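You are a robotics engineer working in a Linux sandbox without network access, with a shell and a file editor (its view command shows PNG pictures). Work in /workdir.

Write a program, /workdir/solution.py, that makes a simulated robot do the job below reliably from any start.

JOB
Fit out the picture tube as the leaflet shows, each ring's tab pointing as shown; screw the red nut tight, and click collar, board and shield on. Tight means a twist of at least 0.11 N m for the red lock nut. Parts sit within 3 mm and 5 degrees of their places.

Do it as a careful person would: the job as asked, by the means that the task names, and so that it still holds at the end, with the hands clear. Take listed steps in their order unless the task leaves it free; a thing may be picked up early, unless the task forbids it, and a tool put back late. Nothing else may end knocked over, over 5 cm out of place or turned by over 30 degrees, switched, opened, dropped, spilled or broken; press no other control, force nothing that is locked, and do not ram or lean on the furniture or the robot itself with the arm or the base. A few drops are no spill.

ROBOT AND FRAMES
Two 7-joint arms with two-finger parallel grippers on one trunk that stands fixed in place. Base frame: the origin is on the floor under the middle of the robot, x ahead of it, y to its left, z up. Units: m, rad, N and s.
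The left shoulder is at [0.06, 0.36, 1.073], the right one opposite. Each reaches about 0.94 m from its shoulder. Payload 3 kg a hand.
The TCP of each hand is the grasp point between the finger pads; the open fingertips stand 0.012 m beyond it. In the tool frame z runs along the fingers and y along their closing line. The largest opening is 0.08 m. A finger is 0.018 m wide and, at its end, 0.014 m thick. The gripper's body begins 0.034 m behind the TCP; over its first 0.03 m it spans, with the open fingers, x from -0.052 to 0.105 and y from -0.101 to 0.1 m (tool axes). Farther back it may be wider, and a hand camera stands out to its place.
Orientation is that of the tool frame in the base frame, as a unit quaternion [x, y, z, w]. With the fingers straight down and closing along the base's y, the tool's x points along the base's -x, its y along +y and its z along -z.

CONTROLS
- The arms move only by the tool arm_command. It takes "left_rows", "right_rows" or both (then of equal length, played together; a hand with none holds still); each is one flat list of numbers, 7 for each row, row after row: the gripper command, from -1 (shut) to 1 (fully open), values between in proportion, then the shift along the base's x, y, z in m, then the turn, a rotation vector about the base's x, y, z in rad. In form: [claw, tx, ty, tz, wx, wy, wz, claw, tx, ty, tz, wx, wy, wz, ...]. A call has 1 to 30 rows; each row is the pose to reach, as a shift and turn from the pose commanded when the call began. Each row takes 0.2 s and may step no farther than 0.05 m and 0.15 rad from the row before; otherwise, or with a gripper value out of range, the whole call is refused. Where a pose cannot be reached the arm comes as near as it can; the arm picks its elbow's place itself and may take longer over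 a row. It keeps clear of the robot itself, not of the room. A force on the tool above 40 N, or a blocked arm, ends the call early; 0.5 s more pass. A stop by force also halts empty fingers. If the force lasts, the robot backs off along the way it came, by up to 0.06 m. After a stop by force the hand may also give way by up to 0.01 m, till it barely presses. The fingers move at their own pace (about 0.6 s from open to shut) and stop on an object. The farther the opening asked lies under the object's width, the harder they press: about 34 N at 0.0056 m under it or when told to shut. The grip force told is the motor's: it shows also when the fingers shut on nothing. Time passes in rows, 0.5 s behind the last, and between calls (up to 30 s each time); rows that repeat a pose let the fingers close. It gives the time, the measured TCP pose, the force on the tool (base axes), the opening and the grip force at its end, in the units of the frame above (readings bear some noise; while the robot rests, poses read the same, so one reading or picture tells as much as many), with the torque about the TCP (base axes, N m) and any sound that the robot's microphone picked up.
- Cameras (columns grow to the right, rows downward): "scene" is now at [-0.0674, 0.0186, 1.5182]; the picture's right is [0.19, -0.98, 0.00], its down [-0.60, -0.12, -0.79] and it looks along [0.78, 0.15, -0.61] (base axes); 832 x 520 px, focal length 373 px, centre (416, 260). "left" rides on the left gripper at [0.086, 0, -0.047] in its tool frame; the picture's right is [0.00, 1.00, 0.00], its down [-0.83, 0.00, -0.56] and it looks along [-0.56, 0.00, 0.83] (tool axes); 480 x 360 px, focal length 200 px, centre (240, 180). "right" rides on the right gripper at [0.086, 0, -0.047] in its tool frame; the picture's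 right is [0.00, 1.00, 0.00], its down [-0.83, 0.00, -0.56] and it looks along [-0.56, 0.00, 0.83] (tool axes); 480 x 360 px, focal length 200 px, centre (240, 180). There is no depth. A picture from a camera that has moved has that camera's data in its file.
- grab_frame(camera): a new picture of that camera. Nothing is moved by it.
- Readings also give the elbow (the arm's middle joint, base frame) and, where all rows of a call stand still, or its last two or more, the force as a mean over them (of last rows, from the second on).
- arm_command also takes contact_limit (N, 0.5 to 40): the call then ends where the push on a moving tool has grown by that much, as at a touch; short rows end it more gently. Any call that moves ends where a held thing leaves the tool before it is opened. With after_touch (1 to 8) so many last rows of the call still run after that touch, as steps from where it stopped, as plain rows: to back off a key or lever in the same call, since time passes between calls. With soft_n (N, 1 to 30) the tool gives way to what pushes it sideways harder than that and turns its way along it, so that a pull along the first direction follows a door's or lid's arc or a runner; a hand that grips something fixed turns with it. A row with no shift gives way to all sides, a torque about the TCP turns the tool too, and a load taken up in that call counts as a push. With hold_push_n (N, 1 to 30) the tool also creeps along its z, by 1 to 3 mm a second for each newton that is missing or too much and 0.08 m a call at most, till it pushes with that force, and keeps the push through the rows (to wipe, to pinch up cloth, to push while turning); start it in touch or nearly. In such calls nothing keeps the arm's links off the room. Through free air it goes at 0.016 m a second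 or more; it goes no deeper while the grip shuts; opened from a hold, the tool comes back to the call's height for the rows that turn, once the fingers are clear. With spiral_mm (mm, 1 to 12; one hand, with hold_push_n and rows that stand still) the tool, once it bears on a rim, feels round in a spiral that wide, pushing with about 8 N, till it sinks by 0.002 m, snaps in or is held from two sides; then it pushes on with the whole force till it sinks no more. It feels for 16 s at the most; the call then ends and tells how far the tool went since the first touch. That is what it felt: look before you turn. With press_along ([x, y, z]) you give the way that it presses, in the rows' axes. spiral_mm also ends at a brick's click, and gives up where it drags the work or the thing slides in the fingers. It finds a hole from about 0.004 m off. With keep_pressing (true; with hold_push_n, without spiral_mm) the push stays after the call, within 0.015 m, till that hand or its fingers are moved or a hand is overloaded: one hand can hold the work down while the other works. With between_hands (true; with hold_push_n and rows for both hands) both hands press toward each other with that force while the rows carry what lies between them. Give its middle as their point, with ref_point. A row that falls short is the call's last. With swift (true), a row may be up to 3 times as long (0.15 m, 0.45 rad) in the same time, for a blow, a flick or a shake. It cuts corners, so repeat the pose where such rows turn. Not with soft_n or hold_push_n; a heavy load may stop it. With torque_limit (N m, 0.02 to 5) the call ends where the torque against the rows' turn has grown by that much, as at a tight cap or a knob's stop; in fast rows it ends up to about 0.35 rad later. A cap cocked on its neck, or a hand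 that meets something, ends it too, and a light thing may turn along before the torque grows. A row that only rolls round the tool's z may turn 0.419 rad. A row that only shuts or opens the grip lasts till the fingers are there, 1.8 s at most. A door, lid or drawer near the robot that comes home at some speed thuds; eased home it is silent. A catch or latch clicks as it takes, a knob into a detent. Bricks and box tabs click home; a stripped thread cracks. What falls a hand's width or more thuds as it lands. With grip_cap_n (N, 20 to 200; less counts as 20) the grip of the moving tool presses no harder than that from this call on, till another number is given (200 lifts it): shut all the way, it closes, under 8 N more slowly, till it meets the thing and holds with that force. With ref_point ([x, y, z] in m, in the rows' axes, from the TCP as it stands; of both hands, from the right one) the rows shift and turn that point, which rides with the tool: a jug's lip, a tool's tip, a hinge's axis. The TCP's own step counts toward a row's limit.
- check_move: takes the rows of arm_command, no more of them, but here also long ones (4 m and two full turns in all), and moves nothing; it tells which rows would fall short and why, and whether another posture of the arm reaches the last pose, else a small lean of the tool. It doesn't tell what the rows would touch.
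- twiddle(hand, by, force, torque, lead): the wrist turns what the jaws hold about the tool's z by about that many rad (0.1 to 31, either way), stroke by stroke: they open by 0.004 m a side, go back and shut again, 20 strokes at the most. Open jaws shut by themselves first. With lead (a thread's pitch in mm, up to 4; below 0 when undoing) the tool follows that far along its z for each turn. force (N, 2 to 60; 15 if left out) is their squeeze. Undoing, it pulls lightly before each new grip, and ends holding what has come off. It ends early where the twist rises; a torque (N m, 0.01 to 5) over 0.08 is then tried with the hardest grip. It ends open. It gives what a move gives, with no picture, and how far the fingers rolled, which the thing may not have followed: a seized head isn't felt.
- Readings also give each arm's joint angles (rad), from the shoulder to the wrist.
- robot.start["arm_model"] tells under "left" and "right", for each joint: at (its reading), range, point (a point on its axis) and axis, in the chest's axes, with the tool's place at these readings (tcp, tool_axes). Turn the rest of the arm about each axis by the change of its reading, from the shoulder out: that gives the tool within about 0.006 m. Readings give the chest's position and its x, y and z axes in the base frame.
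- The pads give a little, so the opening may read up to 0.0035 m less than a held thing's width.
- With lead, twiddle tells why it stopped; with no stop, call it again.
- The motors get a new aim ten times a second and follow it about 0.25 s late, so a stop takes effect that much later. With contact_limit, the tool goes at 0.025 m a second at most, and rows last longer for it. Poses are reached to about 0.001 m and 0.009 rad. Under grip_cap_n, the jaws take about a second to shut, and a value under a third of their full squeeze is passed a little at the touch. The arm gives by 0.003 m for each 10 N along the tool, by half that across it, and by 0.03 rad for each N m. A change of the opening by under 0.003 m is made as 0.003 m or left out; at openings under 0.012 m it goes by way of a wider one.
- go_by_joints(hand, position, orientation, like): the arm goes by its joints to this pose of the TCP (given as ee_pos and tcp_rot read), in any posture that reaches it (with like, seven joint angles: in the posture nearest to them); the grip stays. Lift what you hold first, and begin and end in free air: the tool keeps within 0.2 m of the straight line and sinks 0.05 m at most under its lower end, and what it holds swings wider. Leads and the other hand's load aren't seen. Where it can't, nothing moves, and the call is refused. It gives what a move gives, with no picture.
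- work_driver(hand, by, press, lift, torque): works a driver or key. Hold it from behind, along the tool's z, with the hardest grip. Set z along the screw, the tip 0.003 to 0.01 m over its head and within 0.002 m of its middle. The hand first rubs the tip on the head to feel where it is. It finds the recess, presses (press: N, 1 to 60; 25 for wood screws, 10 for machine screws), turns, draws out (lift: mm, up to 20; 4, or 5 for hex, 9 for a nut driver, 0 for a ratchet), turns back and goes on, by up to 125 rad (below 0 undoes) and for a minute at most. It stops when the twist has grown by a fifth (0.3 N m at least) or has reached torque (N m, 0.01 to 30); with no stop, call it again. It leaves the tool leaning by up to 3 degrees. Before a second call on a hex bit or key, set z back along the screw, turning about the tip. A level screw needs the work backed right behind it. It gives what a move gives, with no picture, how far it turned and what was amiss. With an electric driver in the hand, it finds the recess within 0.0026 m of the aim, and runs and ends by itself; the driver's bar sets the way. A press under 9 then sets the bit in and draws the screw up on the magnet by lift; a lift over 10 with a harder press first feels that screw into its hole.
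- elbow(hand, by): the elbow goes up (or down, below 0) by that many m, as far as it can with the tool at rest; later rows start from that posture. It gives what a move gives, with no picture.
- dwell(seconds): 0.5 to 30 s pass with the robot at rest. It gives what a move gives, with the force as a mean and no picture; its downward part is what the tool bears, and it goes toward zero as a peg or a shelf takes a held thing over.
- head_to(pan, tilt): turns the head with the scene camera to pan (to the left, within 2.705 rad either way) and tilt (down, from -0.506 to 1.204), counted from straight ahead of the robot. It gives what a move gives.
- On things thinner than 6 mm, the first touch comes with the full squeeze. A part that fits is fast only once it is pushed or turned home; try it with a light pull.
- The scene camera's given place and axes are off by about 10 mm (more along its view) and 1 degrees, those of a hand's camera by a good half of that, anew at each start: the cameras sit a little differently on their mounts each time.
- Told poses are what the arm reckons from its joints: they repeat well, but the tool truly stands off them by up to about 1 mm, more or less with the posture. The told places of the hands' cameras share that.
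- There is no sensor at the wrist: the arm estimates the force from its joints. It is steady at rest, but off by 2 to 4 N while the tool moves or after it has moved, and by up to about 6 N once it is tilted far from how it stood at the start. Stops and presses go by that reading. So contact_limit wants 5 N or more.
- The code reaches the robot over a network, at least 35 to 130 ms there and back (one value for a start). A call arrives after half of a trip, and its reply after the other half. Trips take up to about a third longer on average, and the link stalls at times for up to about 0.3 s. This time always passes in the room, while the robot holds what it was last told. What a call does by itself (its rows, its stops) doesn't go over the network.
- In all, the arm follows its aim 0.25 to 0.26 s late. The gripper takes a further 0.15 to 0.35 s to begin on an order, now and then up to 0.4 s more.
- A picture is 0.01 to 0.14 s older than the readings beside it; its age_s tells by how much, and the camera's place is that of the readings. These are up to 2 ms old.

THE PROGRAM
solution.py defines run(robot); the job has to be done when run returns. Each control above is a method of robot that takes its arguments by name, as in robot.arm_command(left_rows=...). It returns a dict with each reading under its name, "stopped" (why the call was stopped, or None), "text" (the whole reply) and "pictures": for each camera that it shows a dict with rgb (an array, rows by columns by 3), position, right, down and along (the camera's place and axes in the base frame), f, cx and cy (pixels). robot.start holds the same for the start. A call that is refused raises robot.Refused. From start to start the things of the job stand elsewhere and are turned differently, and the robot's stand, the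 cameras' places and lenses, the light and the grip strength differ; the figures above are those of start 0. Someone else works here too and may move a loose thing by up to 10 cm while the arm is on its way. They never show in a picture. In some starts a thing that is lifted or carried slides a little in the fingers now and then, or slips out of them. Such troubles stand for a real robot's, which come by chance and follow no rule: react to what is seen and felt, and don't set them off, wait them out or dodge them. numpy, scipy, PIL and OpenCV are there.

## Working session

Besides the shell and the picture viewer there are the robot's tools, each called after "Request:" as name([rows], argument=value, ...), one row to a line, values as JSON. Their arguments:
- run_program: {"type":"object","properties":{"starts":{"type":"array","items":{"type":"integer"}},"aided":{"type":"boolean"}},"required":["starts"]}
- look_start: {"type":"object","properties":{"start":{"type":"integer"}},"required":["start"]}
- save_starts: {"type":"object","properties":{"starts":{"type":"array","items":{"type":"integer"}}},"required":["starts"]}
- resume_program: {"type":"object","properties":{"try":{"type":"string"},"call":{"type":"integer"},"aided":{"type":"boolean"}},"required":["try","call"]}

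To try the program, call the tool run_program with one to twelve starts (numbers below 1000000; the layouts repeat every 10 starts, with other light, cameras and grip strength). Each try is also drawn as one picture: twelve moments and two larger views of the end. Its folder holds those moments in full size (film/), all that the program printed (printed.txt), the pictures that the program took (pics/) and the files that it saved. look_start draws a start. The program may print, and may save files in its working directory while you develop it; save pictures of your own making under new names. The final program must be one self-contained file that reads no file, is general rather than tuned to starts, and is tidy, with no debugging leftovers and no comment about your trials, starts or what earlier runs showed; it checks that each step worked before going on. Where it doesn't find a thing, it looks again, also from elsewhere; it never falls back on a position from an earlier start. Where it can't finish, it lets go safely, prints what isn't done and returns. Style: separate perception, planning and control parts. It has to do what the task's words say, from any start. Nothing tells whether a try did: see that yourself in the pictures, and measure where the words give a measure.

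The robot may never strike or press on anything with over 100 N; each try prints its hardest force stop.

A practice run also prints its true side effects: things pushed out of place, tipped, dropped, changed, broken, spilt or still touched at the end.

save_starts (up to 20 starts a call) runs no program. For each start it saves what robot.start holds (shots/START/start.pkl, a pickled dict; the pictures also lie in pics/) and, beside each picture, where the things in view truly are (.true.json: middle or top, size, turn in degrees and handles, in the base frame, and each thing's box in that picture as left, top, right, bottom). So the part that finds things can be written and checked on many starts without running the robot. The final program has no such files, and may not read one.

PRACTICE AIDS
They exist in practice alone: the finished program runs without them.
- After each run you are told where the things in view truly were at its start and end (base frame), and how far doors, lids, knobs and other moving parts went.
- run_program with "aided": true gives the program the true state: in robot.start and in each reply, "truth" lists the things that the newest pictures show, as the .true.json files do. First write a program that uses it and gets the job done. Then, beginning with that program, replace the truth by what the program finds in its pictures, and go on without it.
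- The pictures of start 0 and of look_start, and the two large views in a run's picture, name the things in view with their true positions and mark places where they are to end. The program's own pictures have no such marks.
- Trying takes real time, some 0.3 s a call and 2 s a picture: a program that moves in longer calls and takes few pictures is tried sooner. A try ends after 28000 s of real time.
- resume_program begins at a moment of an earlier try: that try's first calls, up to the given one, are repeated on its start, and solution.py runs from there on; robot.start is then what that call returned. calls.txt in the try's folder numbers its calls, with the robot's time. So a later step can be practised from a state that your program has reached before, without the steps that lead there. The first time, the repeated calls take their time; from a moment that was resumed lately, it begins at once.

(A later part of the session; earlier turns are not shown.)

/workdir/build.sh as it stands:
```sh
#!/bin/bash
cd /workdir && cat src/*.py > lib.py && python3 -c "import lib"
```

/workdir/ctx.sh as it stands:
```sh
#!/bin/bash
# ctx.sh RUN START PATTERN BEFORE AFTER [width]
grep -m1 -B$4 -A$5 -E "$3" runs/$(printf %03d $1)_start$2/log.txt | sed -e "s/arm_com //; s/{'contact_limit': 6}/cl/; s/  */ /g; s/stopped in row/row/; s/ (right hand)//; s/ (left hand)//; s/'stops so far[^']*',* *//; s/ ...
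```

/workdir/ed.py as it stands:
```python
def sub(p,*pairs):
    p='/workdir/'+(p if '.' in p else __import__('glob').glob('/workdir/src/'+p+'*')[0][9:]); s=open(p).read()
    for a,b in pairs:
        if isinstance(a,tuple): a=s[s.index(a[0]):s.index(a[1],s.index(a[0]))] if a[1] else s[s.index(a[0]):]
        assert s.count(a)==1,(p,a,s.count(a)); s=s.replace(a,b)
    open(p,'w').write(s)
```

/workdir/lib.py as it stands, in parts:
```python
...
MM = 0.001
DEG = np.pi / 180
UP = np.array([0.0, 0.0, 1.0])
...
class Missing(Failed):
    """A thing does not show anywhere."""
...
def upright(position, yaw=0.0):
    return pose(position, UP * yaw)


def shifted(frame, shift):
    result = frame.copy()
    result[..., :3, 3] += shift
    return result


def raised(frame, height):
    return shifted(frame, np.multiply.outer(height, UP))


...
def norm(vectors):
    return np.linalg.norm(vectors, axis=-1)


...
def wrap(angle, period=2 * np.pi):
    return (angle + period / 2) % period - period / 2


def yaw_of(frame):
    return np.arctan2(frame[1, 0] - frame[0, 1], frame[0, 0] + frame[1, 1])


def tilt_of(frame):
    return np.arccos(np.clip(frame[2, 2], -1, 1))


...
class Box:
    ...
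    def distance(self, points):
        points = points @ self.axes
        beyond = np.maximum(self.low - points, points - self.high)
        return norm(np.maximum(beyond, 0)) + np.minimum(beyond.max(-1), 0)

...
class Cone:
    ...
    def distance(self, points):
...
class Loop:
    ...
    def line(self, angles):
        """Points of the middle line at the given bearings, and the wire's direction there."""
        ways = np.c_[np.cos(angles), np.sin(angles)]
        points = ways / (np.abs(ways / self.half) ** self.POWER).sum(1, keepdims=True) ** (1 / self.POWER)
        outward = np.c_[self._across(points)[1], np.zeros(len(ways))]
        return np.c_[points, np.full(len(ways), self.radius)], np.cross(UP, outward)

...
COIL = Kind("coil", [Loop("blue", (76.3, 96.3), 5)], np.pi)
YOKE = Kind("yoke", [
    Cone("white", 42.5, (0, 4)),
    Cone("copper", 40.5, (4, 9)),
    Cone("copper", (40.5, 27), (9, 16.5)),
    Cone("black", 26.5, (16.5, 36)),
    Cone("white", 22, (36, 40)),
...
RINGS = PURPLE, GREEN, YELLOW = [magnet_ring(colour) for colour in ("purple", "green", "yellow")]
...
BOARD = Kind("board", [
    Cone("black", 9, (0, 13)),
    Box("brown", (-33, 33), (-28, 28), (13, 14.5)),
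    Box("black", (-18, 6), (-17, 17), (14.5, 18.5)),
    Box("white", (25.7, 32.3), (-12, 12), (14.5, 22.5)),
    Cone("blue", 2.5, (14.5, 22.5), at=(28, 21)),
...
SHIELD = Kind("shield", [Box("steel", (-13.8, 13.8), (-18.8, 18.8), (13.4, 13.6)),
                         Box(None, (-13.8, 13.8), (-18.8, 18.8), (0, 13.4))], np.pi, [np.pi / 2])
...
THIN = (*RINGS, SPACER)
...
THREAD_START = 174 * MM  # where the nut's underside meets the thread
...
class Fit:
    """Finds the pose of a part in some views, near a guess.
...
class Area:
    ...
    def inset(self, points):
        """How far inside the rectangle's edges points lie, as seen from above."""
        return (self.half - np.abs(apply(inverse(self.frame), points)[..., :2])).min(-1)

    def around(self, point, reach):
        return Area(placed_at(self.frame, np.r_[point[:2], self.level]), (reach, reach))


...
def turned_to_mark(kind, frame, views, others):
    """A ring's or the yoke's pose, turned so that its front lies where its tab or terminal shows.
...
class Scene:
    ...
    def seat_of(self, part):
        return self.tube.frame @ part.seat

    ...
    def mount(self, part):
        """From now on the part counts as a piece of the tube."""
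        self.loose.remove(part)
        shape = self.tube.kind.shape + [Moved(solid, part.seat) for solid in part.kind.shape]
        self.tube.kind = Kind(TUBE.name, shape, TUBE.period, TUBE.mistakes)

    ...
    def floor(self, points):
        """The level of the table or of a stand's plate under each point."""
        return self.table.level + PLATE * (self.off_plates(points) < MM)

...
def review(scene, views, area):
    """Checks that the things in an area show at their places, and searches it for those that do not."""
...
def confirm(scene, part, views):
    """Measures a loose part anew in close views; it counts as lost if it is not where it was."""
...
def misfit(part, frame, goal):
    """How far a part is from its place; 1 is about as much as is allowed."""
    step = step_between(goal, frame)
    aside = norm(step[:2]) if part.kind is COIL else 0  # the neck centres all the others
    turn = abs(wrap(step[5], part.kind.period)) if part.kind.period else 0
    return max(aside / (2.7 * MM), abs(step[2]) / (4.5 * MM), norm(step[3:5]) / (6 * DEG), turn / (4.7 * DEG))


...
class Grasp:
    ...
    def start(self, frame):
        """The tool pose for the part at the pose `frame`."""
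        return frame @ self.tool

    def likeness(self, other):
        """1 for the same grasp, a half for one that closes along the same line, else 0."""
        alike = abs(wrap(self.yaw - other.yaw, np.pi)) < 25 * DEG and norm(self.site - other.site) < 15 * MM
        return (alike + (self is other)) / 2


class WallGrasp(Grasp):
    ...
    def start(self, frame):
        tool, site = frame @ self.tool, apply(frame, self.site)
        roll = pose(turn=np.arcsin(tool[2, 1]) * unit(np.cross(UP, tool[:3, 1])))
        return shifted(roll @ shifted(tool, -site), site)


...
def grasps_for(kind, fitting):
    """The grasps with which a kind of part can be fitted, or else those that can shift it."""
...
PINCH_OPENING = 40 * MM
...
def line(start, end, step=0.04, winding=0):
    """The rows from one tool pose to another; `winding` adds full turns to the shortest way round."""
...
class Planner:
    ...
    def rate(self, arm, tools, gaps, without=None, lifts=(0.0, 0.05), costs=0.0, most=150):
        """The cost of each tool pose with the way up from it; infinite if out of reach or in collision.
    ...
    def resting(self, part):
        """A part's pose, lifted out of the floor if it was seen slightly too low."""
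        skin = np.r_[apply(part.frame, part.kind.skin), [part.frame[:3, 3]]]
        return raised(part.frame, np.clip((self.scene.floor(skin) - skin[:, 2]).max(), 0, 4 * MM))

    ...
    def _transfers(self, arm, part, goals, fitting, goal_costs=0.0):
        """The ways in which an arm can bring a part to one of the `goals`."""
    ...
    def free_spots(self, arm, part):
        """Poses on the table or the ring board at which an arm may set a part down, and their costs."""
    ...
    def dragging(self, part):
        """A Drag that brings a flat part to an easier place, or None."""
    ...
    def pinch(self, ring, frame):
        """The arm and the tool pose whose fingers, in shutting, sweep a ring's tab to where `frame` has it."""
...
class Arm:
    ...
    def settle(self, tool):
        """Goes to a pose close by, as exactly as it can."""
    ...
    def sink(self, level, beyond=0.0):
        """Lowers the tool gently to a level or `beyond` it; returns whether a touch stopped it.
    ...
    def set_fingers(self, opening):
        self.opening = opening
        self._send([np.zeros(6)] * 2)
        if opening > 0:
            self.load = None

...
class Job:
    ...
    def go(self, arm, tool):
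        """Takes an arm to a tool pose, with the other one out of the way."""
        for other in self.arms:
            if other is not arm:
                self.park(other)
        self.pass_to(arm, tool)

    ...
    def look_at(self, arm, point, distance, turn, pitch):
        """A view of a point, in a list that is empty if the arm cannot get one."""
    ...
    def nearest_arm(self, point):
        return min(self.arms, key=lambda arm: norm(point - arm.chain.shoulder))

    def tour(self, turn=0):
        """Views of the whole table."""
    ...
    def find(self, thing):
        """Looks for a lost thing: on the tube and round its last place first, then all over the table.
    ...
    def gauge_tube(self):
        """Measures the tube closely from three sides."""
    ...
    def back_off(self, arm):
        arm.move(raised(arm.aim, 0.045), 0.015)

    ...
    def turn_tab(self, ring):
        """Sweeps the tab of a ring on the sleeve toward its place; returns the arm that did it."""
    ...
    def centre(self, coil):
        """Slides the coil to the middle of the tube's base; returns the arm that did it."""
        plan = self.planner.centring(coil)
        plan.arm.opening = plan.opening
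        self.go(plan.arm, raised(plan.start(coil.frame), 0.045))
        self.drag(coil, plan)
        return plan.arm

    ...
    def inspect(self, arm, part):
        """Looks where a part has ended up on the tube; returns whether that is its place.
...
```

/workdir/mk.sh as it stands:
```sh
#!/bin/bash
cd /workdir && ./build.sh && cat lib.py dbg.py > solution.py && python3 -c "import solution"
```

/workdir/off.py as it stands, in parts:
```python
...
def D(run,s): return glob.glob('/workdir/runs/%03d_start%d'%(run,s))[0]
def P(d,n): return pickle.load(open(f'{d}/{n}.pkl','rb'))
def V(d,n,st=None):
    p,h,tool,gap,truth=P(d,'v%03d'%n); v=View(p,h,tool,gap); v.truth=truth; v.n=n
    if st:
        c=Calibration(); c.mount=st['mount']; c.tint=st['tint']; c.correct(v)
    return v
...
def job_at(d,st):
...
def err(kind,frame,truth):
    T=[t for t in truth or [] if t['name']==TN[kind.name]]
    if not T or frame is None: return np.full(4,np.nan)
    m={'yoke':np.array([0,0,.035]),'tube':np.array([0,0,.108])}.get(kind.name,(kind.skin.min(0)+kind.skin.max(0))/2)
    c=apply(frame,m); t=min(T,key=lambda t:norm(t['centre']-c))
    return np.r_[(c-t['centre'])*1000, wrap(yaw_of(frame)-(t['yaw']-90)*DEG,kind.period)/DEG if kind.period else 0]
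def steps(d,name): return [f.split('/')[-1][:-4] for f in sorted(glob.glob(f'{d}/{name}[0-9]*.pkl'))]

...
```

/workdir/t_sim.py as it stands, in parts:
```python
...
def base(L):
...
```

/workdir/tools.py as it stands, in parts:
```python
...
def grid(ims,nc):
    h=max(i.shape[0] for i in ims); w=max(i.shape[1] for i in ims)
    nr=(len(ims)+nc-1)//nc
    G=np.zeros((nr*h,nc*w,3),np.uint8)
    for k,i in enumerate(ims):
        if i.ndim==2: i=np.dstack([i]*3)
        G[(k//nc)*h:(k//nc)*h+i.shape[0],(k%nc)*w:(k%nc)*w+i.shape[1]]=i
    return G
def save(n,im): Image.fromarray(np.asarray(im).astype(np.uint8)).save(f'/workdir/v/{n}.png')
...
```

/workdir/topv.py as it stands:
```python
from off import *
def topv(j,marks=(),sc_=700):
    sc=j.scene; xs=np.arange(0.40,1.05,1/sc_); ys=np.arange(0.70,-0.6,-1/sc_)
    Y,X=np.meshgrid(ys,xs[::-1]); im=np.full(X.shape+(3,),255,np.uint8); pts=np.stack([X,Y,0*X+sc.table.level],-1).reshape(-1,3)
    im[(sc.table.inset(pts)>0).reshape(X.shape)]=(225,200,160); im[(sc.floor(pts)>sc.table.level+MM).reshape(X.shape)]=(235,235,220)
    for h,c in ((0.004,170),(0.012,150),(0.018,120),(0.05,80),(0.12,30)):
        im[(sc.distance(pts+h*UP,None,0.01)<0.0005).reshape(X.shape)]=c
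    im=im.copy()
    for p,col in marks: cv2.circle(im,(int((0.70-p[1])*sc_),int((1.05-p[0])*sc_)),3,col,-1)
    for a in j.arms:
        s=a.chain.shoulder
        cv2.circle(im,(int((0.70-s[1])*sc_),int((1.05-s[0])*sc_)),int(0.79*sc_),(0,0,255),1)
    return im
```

View /workdir/v/a.png

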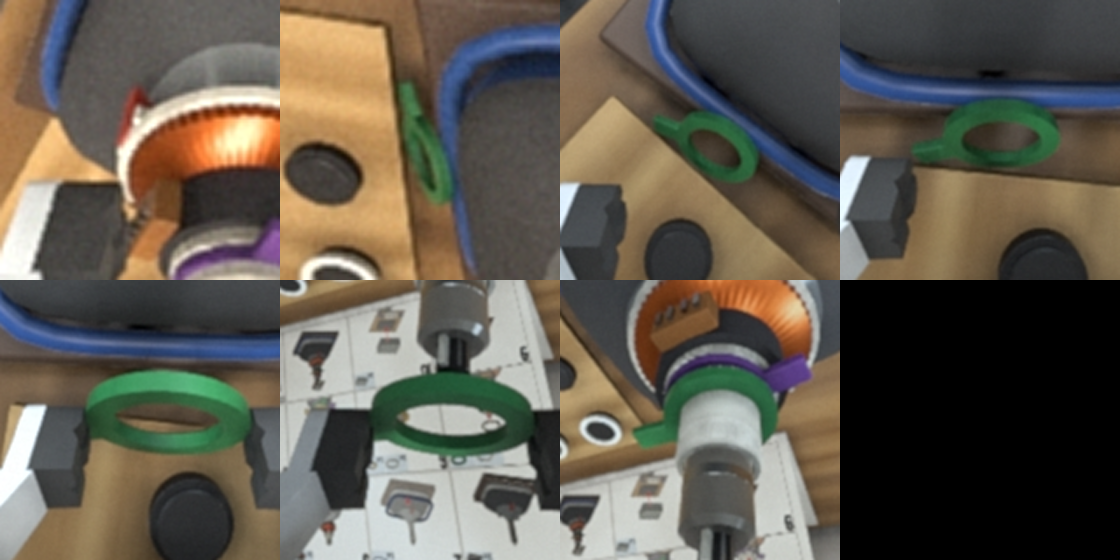

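```bash
cd /workdir; cat > /tmp/e1.py <<'EOF'
from ed import sub
sub('42',('turned=kind is YOKE)','turned=kind in (YOKE, *RINGS))'),
(('def fitted_pose(','def misfit('),'''def fitted_pose(scene, part, goal, views):
    """Where a part that was brought to the tube has ended up, or None if it is not on the tube."""
    kind, others = part.kind, scene.others(part)

    def fit(guess, side, rise, tilt, turn, favour=0.0):
        found = Fit(kind, views, guess, [side, side, rise, tilt, tilt, turn if kind.period else 0.1 * DEG], others=others)
        found.good &= kind is COIL or found.frame[2, 3] > goal[2, 3] - 4 * MM
        return found.merit + found.good + favour, found
    play = 3 * MM if kind in (COIL, SHIELD) else 0.8 * MM
    lean = min(10 * DEG, 8 * MM / kind.radius) if kind in (COIL, BOARD, SHIELD) else 1 * DEG
    fits = [fit(goal, play / 2, 1.5 * MM, 0.7 * DEG, 5 * DEG, 0.1)]
    fits += [fit(raised(goal, height), play, 5 * MM, lean, 15 * DEG) for height in (8 * MM, 20 * MM, 34 * MM)]
    if kind in THIN:  # it may hang askew on the sleeve's top
        fits.append(fit(raised(goal, THREAD_START - part.seat[2, 3]), 2 * MM, 2 * MM, 15 * DEG, 15 * DEG, -0.1))
    if kind in RINGS:  # its tab may point anywhere
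        turned = turned_to_mark(kind, max(fits, key=lambda pair: pair[0])[1].frame, views, others)
        fits.append(fit(turned, play / 2, 1.5 * MM, 0.7 * DEG, 5 * DEG))
    best = max(fits, key=lambda pair: pair[0])[1]
    return best.frame if best.good else None


'''))
sub('52',('''    def likeness(self, other):
        """1 for the same grasp, a half for one that closes along the same line, else 0."""
        alike = abs(wrap(self.yaw - other.yaw, np.pi)) < 25 * DEG and norm(self.site - other.site) < 15 * MM
        return (alike + (self is other)) / 2
''','''    def cost_for(self, part):
        """The cost, which grows each time that this grasp has missed the part, or one along the same line."""
        alike = [other for other in part.misses
                 if abs(wrap(self.yaw - other.yaw, np.pi)) < 25 * DEG and norm(self.site - other.site) < 15 * MM]
        return self.cost + 1.25 * (len(alike) + alike.count(self))
'''),
('''        return shifted(roll @ shifted(tool, -site), site)
''','''        return shifted(roll @ shifted(tool, -site), site)

    def cost_for(self, part):
        """A hold on the low side of a leaning ring would lever it against what it leans on."""
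        return super().cost_for(part) + 400 * max(-part.frame[2, :2] @ self.site[:2], 0)
'''))
sub('54',('''        costs = [grasp.cost + 2.5 * sum(map(grasp.likeness, part.misses)) for grasp in grasps]
''','''        costs = [grasp.cost_for(part) for grasp in grasps]
'''))
sub('70',(('    def find(self, thing):','    def gauge_tube('),'''    def find(self, thing):
        """Looks for a lost thing: on the tube and round its last place first, then all over the table.

        At times the first two are passed over, lest something there be taken for it again and again.
        Returns whether it has turned up in its seat.
        """
        scene, near_neck = self.scene, False
        thing.searches += 1
        if thing.frame is not None:
            place = thing.frame[:3, 3]
            arm, area = self.nearest_arm(place), scene.table.around(place, 0.16)
            near_neck = thing.seat is not None and norm((place - scene.tube.frame[:3, 3])[:2]) < 0.05
            if near_neck and not thing.misses and self.inspect(arm, thing):
                return True
            if thing.lost and thing.searches % 3:
                review(scene, [view for turn, pitch in ((-35, 15), (35, 25))
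                               for view in self.look_at(arm, area.frame[:3, 3], 0.3, turn, pitch)], area)
        for turn in (0, 30, -30):
            if thing.lost:
                review(scene, self.tour(turn), scene.table)
        if thing.lost and thing.seat is not None and self.inspect(self.nearest_arm(scene.tube.frame[:3, 3]), thing):
            return True
        if thing.lost:
            raise Missing(f"the {thing.kind.name} was not found")
        return False

'''),
('''            arm.set_fingers(grasp.opening)
''','''            part.lost = True
            arm.set_fingers(grasp.opening)
'''),
(('    def turn_tab(self, ring):','    def centre('),'''    def turn_tab(self, ring):
        """Sweeps the tab of a ring on the sleeve to its place, step by step; returns the arm that did it."""
        seat = self.scene.seat_of(ring)
        off = wrap(yaw_of(ring.frame) - yaw_of(seat))
        for left in np.linspace(off, 0, int(abs(off) / (22 * DEG)) + 2)[1:]:
            arm, tool = self.planner.pinch(ring, seat @ upright((0, 0, 0), left))
            arm.opening = PINCH_OPENING
            self.go(arm, raised(tool, 0.05))
            arm.settle(raised(tool, 0.03))
            blocked = arm.sink(tool[2, 3])
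            if not blocked:
                arm.set_fingers(0)
                arm.set_fingers(20 * MM)
            self.back_off(arm)
            if blocked:
                break
        return arm

'''),
('''        if part.kind.period == np.pi and abs(wrap(yaw_of(part.frame) - yaw_of(scene.seat_of(part)))) > np.pi / 2:
''','''        if part.kind.period == np.pi and part.frame is not None and part.frame[:3, 0] @ scene.seat_of(part)[:3, 0] < 0:
'''))
EOF
python3 - < /tmp/e1.py; ./build.sh; cat > x.py <<'EOF'
from off import *
import sys
what=sys.argv[1]; rows=[]
for d in sorted(glob.glob('runs/03[0-2]_start*')):
    for f in steps(d,what):
        st,b=P(d,f); i=b[0]
        if i not in (2,4,6) and not (what=='fitted_pose' and i==9): continue
        j=job_at(d,st); sc=j.scene; part=sc.parts[i]
        if what=='confirm':
            vs=[V(d,n,st) for n in b[1]]; part.views=[V(d,n,st) for n in b[2]]; confirm(sc,part,vs); fr=None if part.lost else part.frame
        else:
            vs=[V(d,n,st) for n in b[2]]; fr=fitted_pose(sc,part,b[1],vs)
        T=[t for v in vs for t in v.truth or []]; e=err(part.kind,fr,T); e[3]=wrap(e[3],180); rows.append(e)
        if (fr is None and what=='confirm') or abs(e[3])>3.5 or norm(e[:3])>3.5: print(d[-11:],f,part.kind.name,e.round(),len(vs),flush=True)
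r=np.array(rows); print(what,len(r),np.isfinite(r[:,3]).sum(),np.nanmedian(np.abs(r),0))
EOF
export OMP_NUM_THREADS=1; (python3 x.py confirm > /tmp/a.txt 2>&1 &  python3 x.py fitted_pose > /tmp/b.txt 2>&1; wait); cat /tmp/a.txt /tmp/b.txt
```

```text
/032_start2 confirm087 yellow ring [ -2.   2.   1. -31.] 2
/032_start3 confirm071 green ring [  0.   0.   0. -15.] 2
confirm 113 87 [0.52 0.48 0.58 0.35]
031_start16 fitted_pose045 purple ring [-1.  1.  4. -0.] 1
032_start17 fitted_pose053 green ring [-1.  1.  4. -0.] 1
/032_start3 fitted_pose048 purple ring [ 1.  1.  0. -4.] 1
fitted_pose 144 67 [0.49 0.4  0.71 0.34]
```

```bash
cd /workdir; ./mk.sh; export OMP_NUM_THREADS=1; (python3 t_sim.py "[0,2,4,6,8]" "[0]" tube > /tmp/a.txt 2>&1 &  python3 t_sim.py "[1,3,5,7,9]" "[0]" tube > /tmp/b.txt 2>&1; wait); cat /tmp/a.txt /tmp/b.txt
```

```text
L0 s0  ok 28s yok:l>0.5 coi:l0.6 boa:drag boa:l>2.7 yok:l1.0 nut:r>1.3 boa:l0.1 shi:r>2.2 shi:l1.3
L2 s0  ok 35s yok:l>0.6 coi:l1.4 boa:drag boa:l>5.8 yok:l0.9 nut:r>0.8 boa:l0.2 shi:l2.5
L4 s0  ok 22s yok:l>0.7 coi:l0.6 boa:drag boa:l>5.3 yok:l1.1 boa:l0.5 shi:l1.1
L6 s0  ok 17s yok:l>0.6 coi:l0.6 yok:l1.1 boa:l4.0 shi:r6.6
L8 s0  ok 36s yok:l>0.6 coi:l0.6 boa:drag boa:drag boa:drag RECOVER RECOVER yok:l1.3 boa:l>3.6 boa:l0.6 shi:l5.5
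L1 s0  ok 15s coi:l0.9 yok:l0.9 boa:l0.3 shi:r>1.6 shi:l1.4
L3 s0  ok 20s coi:l0.8 boa:drag yok:l>4.8 yok:l1.0 boa:l1.8 shi:r6.7
L5 s0  ok 18s coi:l0.8 yok:l0.9 boa:l1.2 shi:l5.2
L7 s0  ok 22s coi:r0.8 boa:r>4.0 yok:r1.4 boa:r0.1 shi:r6.1
L9 s0  ok 20s coi:l0.9 yok:l>3.9 yok:l1.1 boa:l0.8 shi:l1.2
```

Request:
run_program(starts=[60,61,62,63,64,65,66,67,68,69])

```text
start 60: the simulator could not run this start; take another

start 61: the simulator could not run this start; take another

start 62: the program ran to its end; ended at 1096 s after 506 calls; force stops 0; side effects: none; picture: runs/033_start62/film.png
truly, at the start (base frame, m): picture tube middle [0.729, 0.155, 0.968], turned -86.0 degrees; blue degaussing coil middle [0.71, 0.397, 0.865], turned -22.0 degrees; deflection yoke middle [0.636, 0.464, 0.905], turned -71.0 degrees; purple magnet ring middle [0.707, -0.04, 0.878], turned -100.0 degrees; white spacer middle [0.782, -0.052, 0.878], turned -100.0 degrees; green magnet ring middle [0.696, -0.105, 0.878], turned -100.0 degrees; white spacer middle [0.77, -0.118, 0.878], turned -100.0 degrees; yellow magnet ring middle [0.685, -0.171, 0.878], turned -100.0 degrees; white spacer middle [0.759, -0.184, 0.878], turned -100.0 degrees; red lock nut middle [0.748, -0.25, 0.88], turned -10.0 degrees; steel neck collar middle [0.681, -0.238, 0.88], turned -10.0 degrees; brown neck board middle [0.893, 0.208, 0.871], turned -165.0 degrees; tin shield middle [0.595, 0.114, 0.867], turned 161.0 degrees; ring board middle [0.711, -0.142, 0.869], turned -100.0 degrees; leaflet middle [0.936, -0.075, 0.993], turned -90.0 degrees
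truly, at the end (base frame, m): picture tube middle [0.729, 0.155, 0.968], turned -86.0 degrees; blue degaussing coil middle [0.73, 0.156, 0.887], turned -86.0 degrees; deflection yoke middle [0.728, 0.155, 0.999], turned -85.0 degrees; purple magnet ring middle [0.728, 0.161, 1.006], turned -175.0 degrees; white spacer middle [0.729, 0.154, 1.027], turned -98.0 degrees; green magnet ring middle [0.721, 0.154, 1.015], turned -84.0 degrees; yellow magnet ring middle [0.729, 0.147, 1.023], turned 5.0 degrees; red lock nut middle [0.729, 0.155, 1.034], turned -21.0 degrees; steel neck collar middle [0.729, 0.155, 1.045], turned -7.0 degrees; brown neck board middle [0.729, 0.155, 1.076], turned -86.0 degrees; tin shield middle [0.735, 0.155, 1.087], turned 94.0 degrees
truly, parts that move: small spray bottle trigger turns from 0 (shut) to 20 (open) degrees: -0 at the start, -0 to -0 on the way, -0 at the end; right door of the cupboard turns from 0 (shut) to 110 (open) degrees: 0 at the start, 0 to 0 on the way, 0 at the end
166 attempt: the coil is not in its place
554 attempt: the purple ring is not in its place
cpu 167 views 121 elbow -0.390 x8 loose []

start 63: the program ran to its end; ended at 931 s after 437 calls; force stops 0; side effects: none; picture: runs/033_start63/film.png
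truly, at the start (base frame, m): picture tube middle [0.705, 0.044, 0.968], turned -85.0 degrees; blue degaussing coil middle [0.786, 0.298, 0.865], turned 91.0 degrees; deflection yoke middle [0.94, 0.112, 0.902], turned 136.0 degrees; purple magnet ring middle [0.725, -0.12, 0.878], turned -90.0 degrees; white spacer middle [0.8, -0.12, 0.878], turned -90.0 degrees; green magnet ring middle [0.725, -0.187, 0.878], turned -90.0 degrees; white spacer middle [0.8, -0.187, 0.878], turned -90.0 degrees; yellow magnet ring middle [0.725, -0.253, 0.878], turned -90.0 degrees; white spacer middle [0.8, -0.253, 0.878], turned -90.0 degrees; red lock nut middle [0.8, -0.32, 0.88], turned 0.0 degrees; steel neck collar middle [0.732, -0.32, 0.88], turned 0.0 degrees; brown neck board middle [0.946, 0.4, 0.875], turned 87.0 degrees; tin shield middle [0.739, -0.389, 0.867], turned 86.0 degrees; ring board middle [0.745, -0.22, 0.869], turned -90.0 degrees
truly, at the end (base frame, m): picture tube middle [0.705, 0.044, 0.968], turned -85.0 degrees; blue degaussing coil middle [0.705, 0.044, 0.887], turned 95.0 degrees; deflection yoke middle [0.705, 0.044, 0.999], turned -87.0 degrees; purple magnet ring middle [0.705, 0.051, 1.006], turned -177.0 degrees; white spacer middle [0.705, 0.044, 1.019], turned -85.0 degrees; green magnet ring middle [0.698, 0.043, 1.015], turned -88.0 degrees; white spacer middle [0.705, 0.043, 1.01], turned -87.0 degrees; yellow magnet ring middle [0.705, 0.037, 1.023], turned 2.0 degrees; white spacer middle [0.705, 0.044, 1.027], turned -87.0 degrees; red lock nut middle [0.706, 0.044, 1.034], turned -14.0 degrees; steel neck collar middle [0.705, 0.044, 1.045], turned 5.0 degrees; brown neck board middle [0.705, 0.044, 1.076], turned -86.0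 degrees; tin shield middle [0.711, 0.045, 1.087], turned 94.0 degrees
truly, parts that move: small spray bottle trigger turns from 0 (shut) to 20 (open) degrees: -0 at the start, -0 to -0 on the way, -0 at the end
126 attempt: the coil is not in its place
cpu 169 views 109 elbow -0.415 x14 loose []

start 64: the simulator could not run this start; take another

start 65: the simulator could not run this start; take another

start 66: the program ran to its end; ended at 871 s after 403 calls; force stops 0; side effects: none; picture: runs/033_start66/film.png
truly, at the start (base frame, m): picture tube middle [0.652, 0.15, 0.968], turned -85.0 degrees; blue degaussing coil middle [0.667, 0.397, 0.865], turned -177.0 degrees; deflection yoke middle [0.65, 0.467, 0.905], turned -4.0 degrees; purple magnet ring middle [0.648, -0.038, 0.878], turned -88.0 degrees; white spacer middle [0.723, -0.035, 0.878], turned -88.0 degrees; green magnet ring middle [0.65, -0.104, 0.878], turned -88.0 degrees; white spacer middle [0.725, -0.102, 0.878], turned -88.0 degrees; yellow magnet ring middle [0.652, -0.171, 0.878], turned -88.0 degrees; white spacer middle [0.728, -0.168, 0.878], turned -88.0 degrees; red lock nut middle [0.73, -0.235, 0.88], turned 2.0 degrees; steel neck collar middle [0.662, -0.237, 0.88], turned 2.0 degrees; brown neck board middle [0.856, 0.479, 0.879], turned -51.0 degrees; tin shield middle [0.568, -0.141, 0.872], turned 14.0 degrees; ring board middle [0.671, -0.137, 0.869], turned -88.0 degrees
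truly, at the end (base frame, m): picture tube middle [0.651, 0.15, 0.968], turned -85.0 degrees; blue degaussing coil middle [0.654, 0.15, 0.887], turned 96.0 degrees; deflection yoke middle [0.65, 0.149, 0.999], turned -83.0 degrees; purple magnet ring middle [0.649, 0.156, 1.006], turned -173.0 degrees; white spacer middle [0.65, 0.15, 1.027], turned -88.0 degrees; green magnet ring middle [0.643, 0.148, 1.015], turned -84.0 degrees; white spacer middle [0.65, 0.15, 1.019], turned -82.0 degrees; yellow magnet ring middle [0.651, 0.142, 1.023], turned 8.0 degrees; red lock nut middle [0.65, 0.15, 1.034], turned -21.0 degrees; steel neck collar middle [0.651, 0.15, 1.045], turned -9.0 degrees; brown neck board middle [0.651, 0.15, 1.076], turned -84.0 degrees; tin shield middle [0.657, 0.15, 1.087], turned -84.0 degrees
truly, parts that move: small spray bottle trigger turns from 0 (shut) to 20 (open) degrees: -0 at the start, -0 to -0 on the way, -0 at the end
346 attempt: the purple ring is not in its place
cpu 161 views 102 elbow -0.419 x7 loose []

start 67: the program ran to its end; ended at 867 s after 402 calls; force stops 0; side effects: none; picture: runs/033_start67/film.png
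truly, at the start (base frame, m): picture tube middle [0.615, -0.299, 0.968], turned -141.0 degrees; blue degaussing coil middle [0.769, -0.064, 0.865], turned 47.0 degrees; deflection yoke middle [0.827, -0.222, 0.898], turned 126.0 degrees; purple magnet ring middle [0.481, -0.427, 0.878], turned -133.0 degrees; white spacer middle [0.536, -0.478, 0.878], turned -133.0 degrees; green magnet ring middle [0.436, -0.475, 0.878], turned -133.0 degrees; white spacer middle [0.491, -0.527, 0.878], turned -133.0 degrees; yellow magnet ring middle [0.39, -0.524, 0.878], turned -133.0 degrees; white spacer middle [0.445, -0.576, 0.878], turned -133.0 degrees; red lock nut middle [0.4, -0.624, 0.88], turned -43.0 degrees; steel neck collar middle [0.35, -0.578, 0.88], turned -43.0 degrees; brown neck board middle [0.836, -0.458, 0.871], turned 2.0 degrees; tin shield middle [0.335, -0.493, 0.875], turned 73.0 degrees; ring board middle [0.428, -0.514, 0.869], turned -133.0 degrees; small spray bottle trigger middle [0.947, 0.0, 1.04], turned to -0.0 degrees (shut 0.0, open 20.0); leaflet middle [0.609, -0.645, 0.993], turned -133.0 degrees
truly, at the end (base frame, m): picture tube middle [0.615, -0.299, 0.968], turned -141.0 degrees; blue degaussing coil middle [0.614, -0.298, 0.887], turned 39.0 degrees; deflection yoke middle [0.615, -0.298, 0.999], turned -140.0 degrees; purple magnet ring middle [0.621, -0.294, 1.006], turned 131.0 degrees; white spacer middle [0.615, -0.299, 1.027], turned -139.0 degrees; green magnet ring middle [0.61, -0.293, 1.015], turned -139.0 degrees; white spacer middle [0.615, -0.299, 1.019], turned -131.0 degrees; yellow magnet ring middle [0.609, -0.304, 1.023], turned -49.0 degrees; white spacer middle [0.615, -0.298, 1.01], turned -132.0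 degrees; red lock nut middle [0.615, -0.299, 1.034], turned -74.0 degrees; steel neck collar middle [0.615, -0.299, 1.045], turned -51.0 degrees; brown neck board middle [0.836, -0.458, 0.871], turned 2.0 degrees; tin shield middle [0.335, -0.493, 0.875], turned 73.0 degrees; ring board middle [0.428, -0.514, 0.869], turned -133.0 degrees; leaflet middle [0.609, -0.645, 0.993], turned -133.0 degrees
truly, parts that move: small spray bottle trigger turns from 0 (shut) to 20 (open) degrees: -0 at the start, -0 to -0 on the way, -0 at the end; right door of the cupboard turns from 0 (shut) to 110 (open) degrees: 0 at the start, 0 to 0 on the way, 0 at the end
141 attempt: the coil is not in its place
710 attempt: the board is out of reach
721 attempt: the board is out of reach
759 attempt: the board is out of reach
779 attempt: the board is out of reach
789 attempt: the board is out of reach
827 attempt: the board is out of reach
847 attempt: the board is out of reach
857 attempt: the board is out of reach
Stopped: the board is out of reach. Not fitted: board, shield.
cpu 167 views 113 elbow -0.416 x13 loose ['board', 'shield']

start 68: the simulator could not run this start; take another

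start 69: the simulator could not run this start; take another
```

```bash
cd /workdir; ./ctx.sh 33 67 "APPROACH board" 1 5 200 | head -50; ./ctx.sh 33 62 "purple ring is not" 7 9 200;  ./ctx.sh 33 66 "purple ring is not" 7 0 200; free -m; df -h /workdir /tmp | cat
```

```text
 162 c85 track_tube v28 [614.6, -298.5, 859.5] y129 t0 | 0.50/0.54
 162 c85 APPROACH board
 162 c85 RECOVER
 171 c86 r {'contact_limit': 15} [538.9, -239.4, 1104.8] F [1.7, -1.7, -0.1] gap 0.0 J3 0.112 []
 171 c86 APPROACH board
 171 c86 FIND board
 176 c90 find_things v30 tube [615, -298, 859]; yoke [827, -219, 865]; purple ring [486, -431, 876]; spacer [445, -575, 877]; green ring [441, -480, 875]; spacer [490, -526, 877]; yellow ring [395, -5
 542 c256 l cl [728.6, 157.0, 1043.8] F [0.1, -1.0, 2.7] gap 0.0414 J3 0.143 []
 545 c259 fitted_pose v71 purple ring [729.7, 155.4, 1004.3] y98 t0 off[-0. -0.2 0.1 -0. -0.1 4. ] | 0.90/0.75 0.89/0.73 0.87/0.75 0.05/0.17 0.28/0.29 0.90/0.73
 545 c259 track_tube v71 [729.8, 155.6, 860.2] y-176 t0 | 0.62/0.60
 548 c261 fitted_pose v72 purple ring [730.0, 155.2, 1004.1] y98 t0 off[-0. -0.3 -0.1 -0. -0.2 3.9] | 0.86/0.77 0.87/0.78 0.85/0.78 0.86/0.78 0.25/0.26 0.86/0.77
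 548 c261 track_tube v72 [729.8, 155.6, 860.2] y-176 t0 | 0.61/0.64
 554 c263 fitted_pose v73 purple ring [729.9, 155.3, 1004.1] y98 t0 off[-0.1 -0.2 -0.1 0. -0.2 4. ] | 0.85/0.80 0.85/0.79 0.86/0.79 0.01/0.18 0.02/0.17 0.85/0.80
 554 c263 track_tube v73 [729.7, 155.5, 860.2] y-176 t0 | 0.57/0.66
 554 c263 FAILED the purple ring is not in its place
 554 c263 RECOVER
 560 c264 l {'contact_limit': 15} [710.2, 145.4, 1138.6] F [2.1, -2.1, 2.8] gap 0.0536 J3 -0.014 []
 560 c264 ATTEMPT purple ring
 560 c264 TURN_TAB purple ring
 572 c270 l cl [727.4, 191.3, 1014.4] F [0.3, -0.8, 2.4] gap 0.0407 J3 0.255 []
 577 c274 fitted_pose v74 purple ring [730.2, 155.4, 1004.8] y94 t0 off[ 0.3 -0.1 0.6 0.1 0.1 -0. ] | 0.84/0.89 0.85/0.89 0.86/0.90 0.00/0.37 0.16/0.26 0.84/0.90
 577 c274 track_tube v74 [729.8, 155.2, 860.2] y-176 t0 | 0.65/0.62
 577 c274 ATTEMPT spacer
 577 c274 APPROACH spacer
 333 c163 l cl [652.6, 147.8, 1043.8] F [0.4, -1.3, 1.1] gap 0.0412 J3 0.253 []
 336 c166 fitted_pose v56 purple ring [650.8, 150.4, 1003.4] y98 t0 off[ 0.2 0.3 -0.7 -0.1 -0.1 2.3] | 0.79/0.73 0.78/0.72 0.81/0.75 0.83/0.64 0.56/0.62 0.81/0.74
 336 c166 track_tube v56 [650.4, 150.5, 860.0] y-174 t0 | 0.63/0.59
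 340 c168 fitted_pose v57 purple ring [650.3, 150.4, 1004.9] y98 t0 off[-0.1 0. 0.9 0. -0.1 2.9] | 0.80/0.75 0.81/0.76 0.80/0.76 0.77/0.76 0.42/0.41 0.80/0.75
 340 c168 track_tube v57 [650.2, 150.2, 860.0] y-174 t0 | 0.62/0.59
 346 c170 fitted_pose v58 purple ring [650.5, 150.3, 1004.9] y99 t0 off[ 0.3 0.2 0.9 0. -0. 3.2] | 0.83/0.74 0.79/0.73 0.78/0.74 0.82/0.75 0.37/0.30 0.78/0.73
 346 c170 track_tube v58 [650.5, 150.1, 860.0] y-174 t0 | 0.59/0.56
 346 c170 FAILED the purple ring is not in its place
               total        used        free      shared  buff/cache   available
Mem:            3984         387        3258          13         581        3596
Swap:              0           0           0
Filesystem      Size  Used Avail Use% Mounted on
/dev/vda        252G  8.0G   74G  10% /
/dev/vda        252G  8.0G   74G  10% /
```

```bash
cd /workdir; cat > x.py <<'EOF'
from off import *
from topv import topv
import t_sim
d=D(33,67); print(steps(d,'find_things')); 
st=P(d,'find_things030')[0]; j=job_at(d,st); ims=[]
for j in (j,t_sim.base(7)):
    sc=j.scene
    if sc.parts[0] in sc.loose: sc.mount(sc.parts[0])
    part=sc.parts[10]; pl=j.planner; print(part.frame[:3,3],yaw_of(part.frame)/DEG,tilt_of(part.frame)/DEG, [(b.frame[:3,3],b.kind.shape[0].low,b.kind.shape[0].high) for b in sc.fixtures])
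    for arm in j.arms:
        g,c=pl.free_spots(arm,part); fr=pl.resting(part); G=grasps_for(part.kind,False)
        r=pl.rate(arm,[x.start(fr) for x in G],[x.opening for x in G],part,costs=[x.cost for x in G],most=1200)
        print(arm.hand,'spots',len(g)//12,'grasps',np.isfinite(r).sum(),'transfers',len(pl._transfers(arm,part,g,False,c)),pl.dragging(part))
    sc0=sc
    import topv as T
    xs=np.arange(0.2,1.1,1/600); ys=np.arange(0.3,-0.9,-1/600); Y,X=np.meshgrid(ys,xs[::-1]); im=np.full(X.shape+(3,),255,np.uint8); pts=np.stack([X,Y,0*X+sc.table.level],-1).reshape(-1,3)
    im[(sc.table.inset(pts)>0).reshape(X.shape)]=(225,200,160); im[(sc.floor(pts)>sc.table.level+MM).reshape(X.shape)]=(235,235,220)
    for h,c in ((0.004,170),(0.012,150),(0.018,120),(0.05,80),(0.12,30)): im[(sc.distance(pts+h*UP,None,0.01)<0.0005).reshape(X.shape)]=c
    ims.append(im)
save('a',grid(ims,2))
EOF
python3 x.py
```

```text
['find_things016', 'find_things030', 'find_things037', 'find_things045', 'find_things087', 'find_things089', 'find_things097', 'find_things099', 'find_things101', 'find_things109', 'find_things111', 'find_things113']
[ 0.83 -0.46  0.86] -87.3834455030914 0.004081926804411458 [(array([ 0.53, -0.58,  0.86]), array([-0.21,  0.  , -0.2 ]), array([0.21, 0.32, 0.  ]))]
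left spots 24 grasps 0 transfers 0 None
right spots 24 grasps 0 transfers 0 None
[ 0.83 -0.46  0.86] -87.75031187562688 0.01786950347586965 [(array([ 0.53, -0.58,  0.86]), array([-0.21,  0.  , -0.2 ]), array([0.21, 0.32, 0.  ]))]
left spots 15 grasps 0 transfers 0 <lib.Drag object at 0x7f51757e1550>
right spots 16 grasps 12 transfers 217 <lib.Drag object at 0x7f5174a152d0>
```

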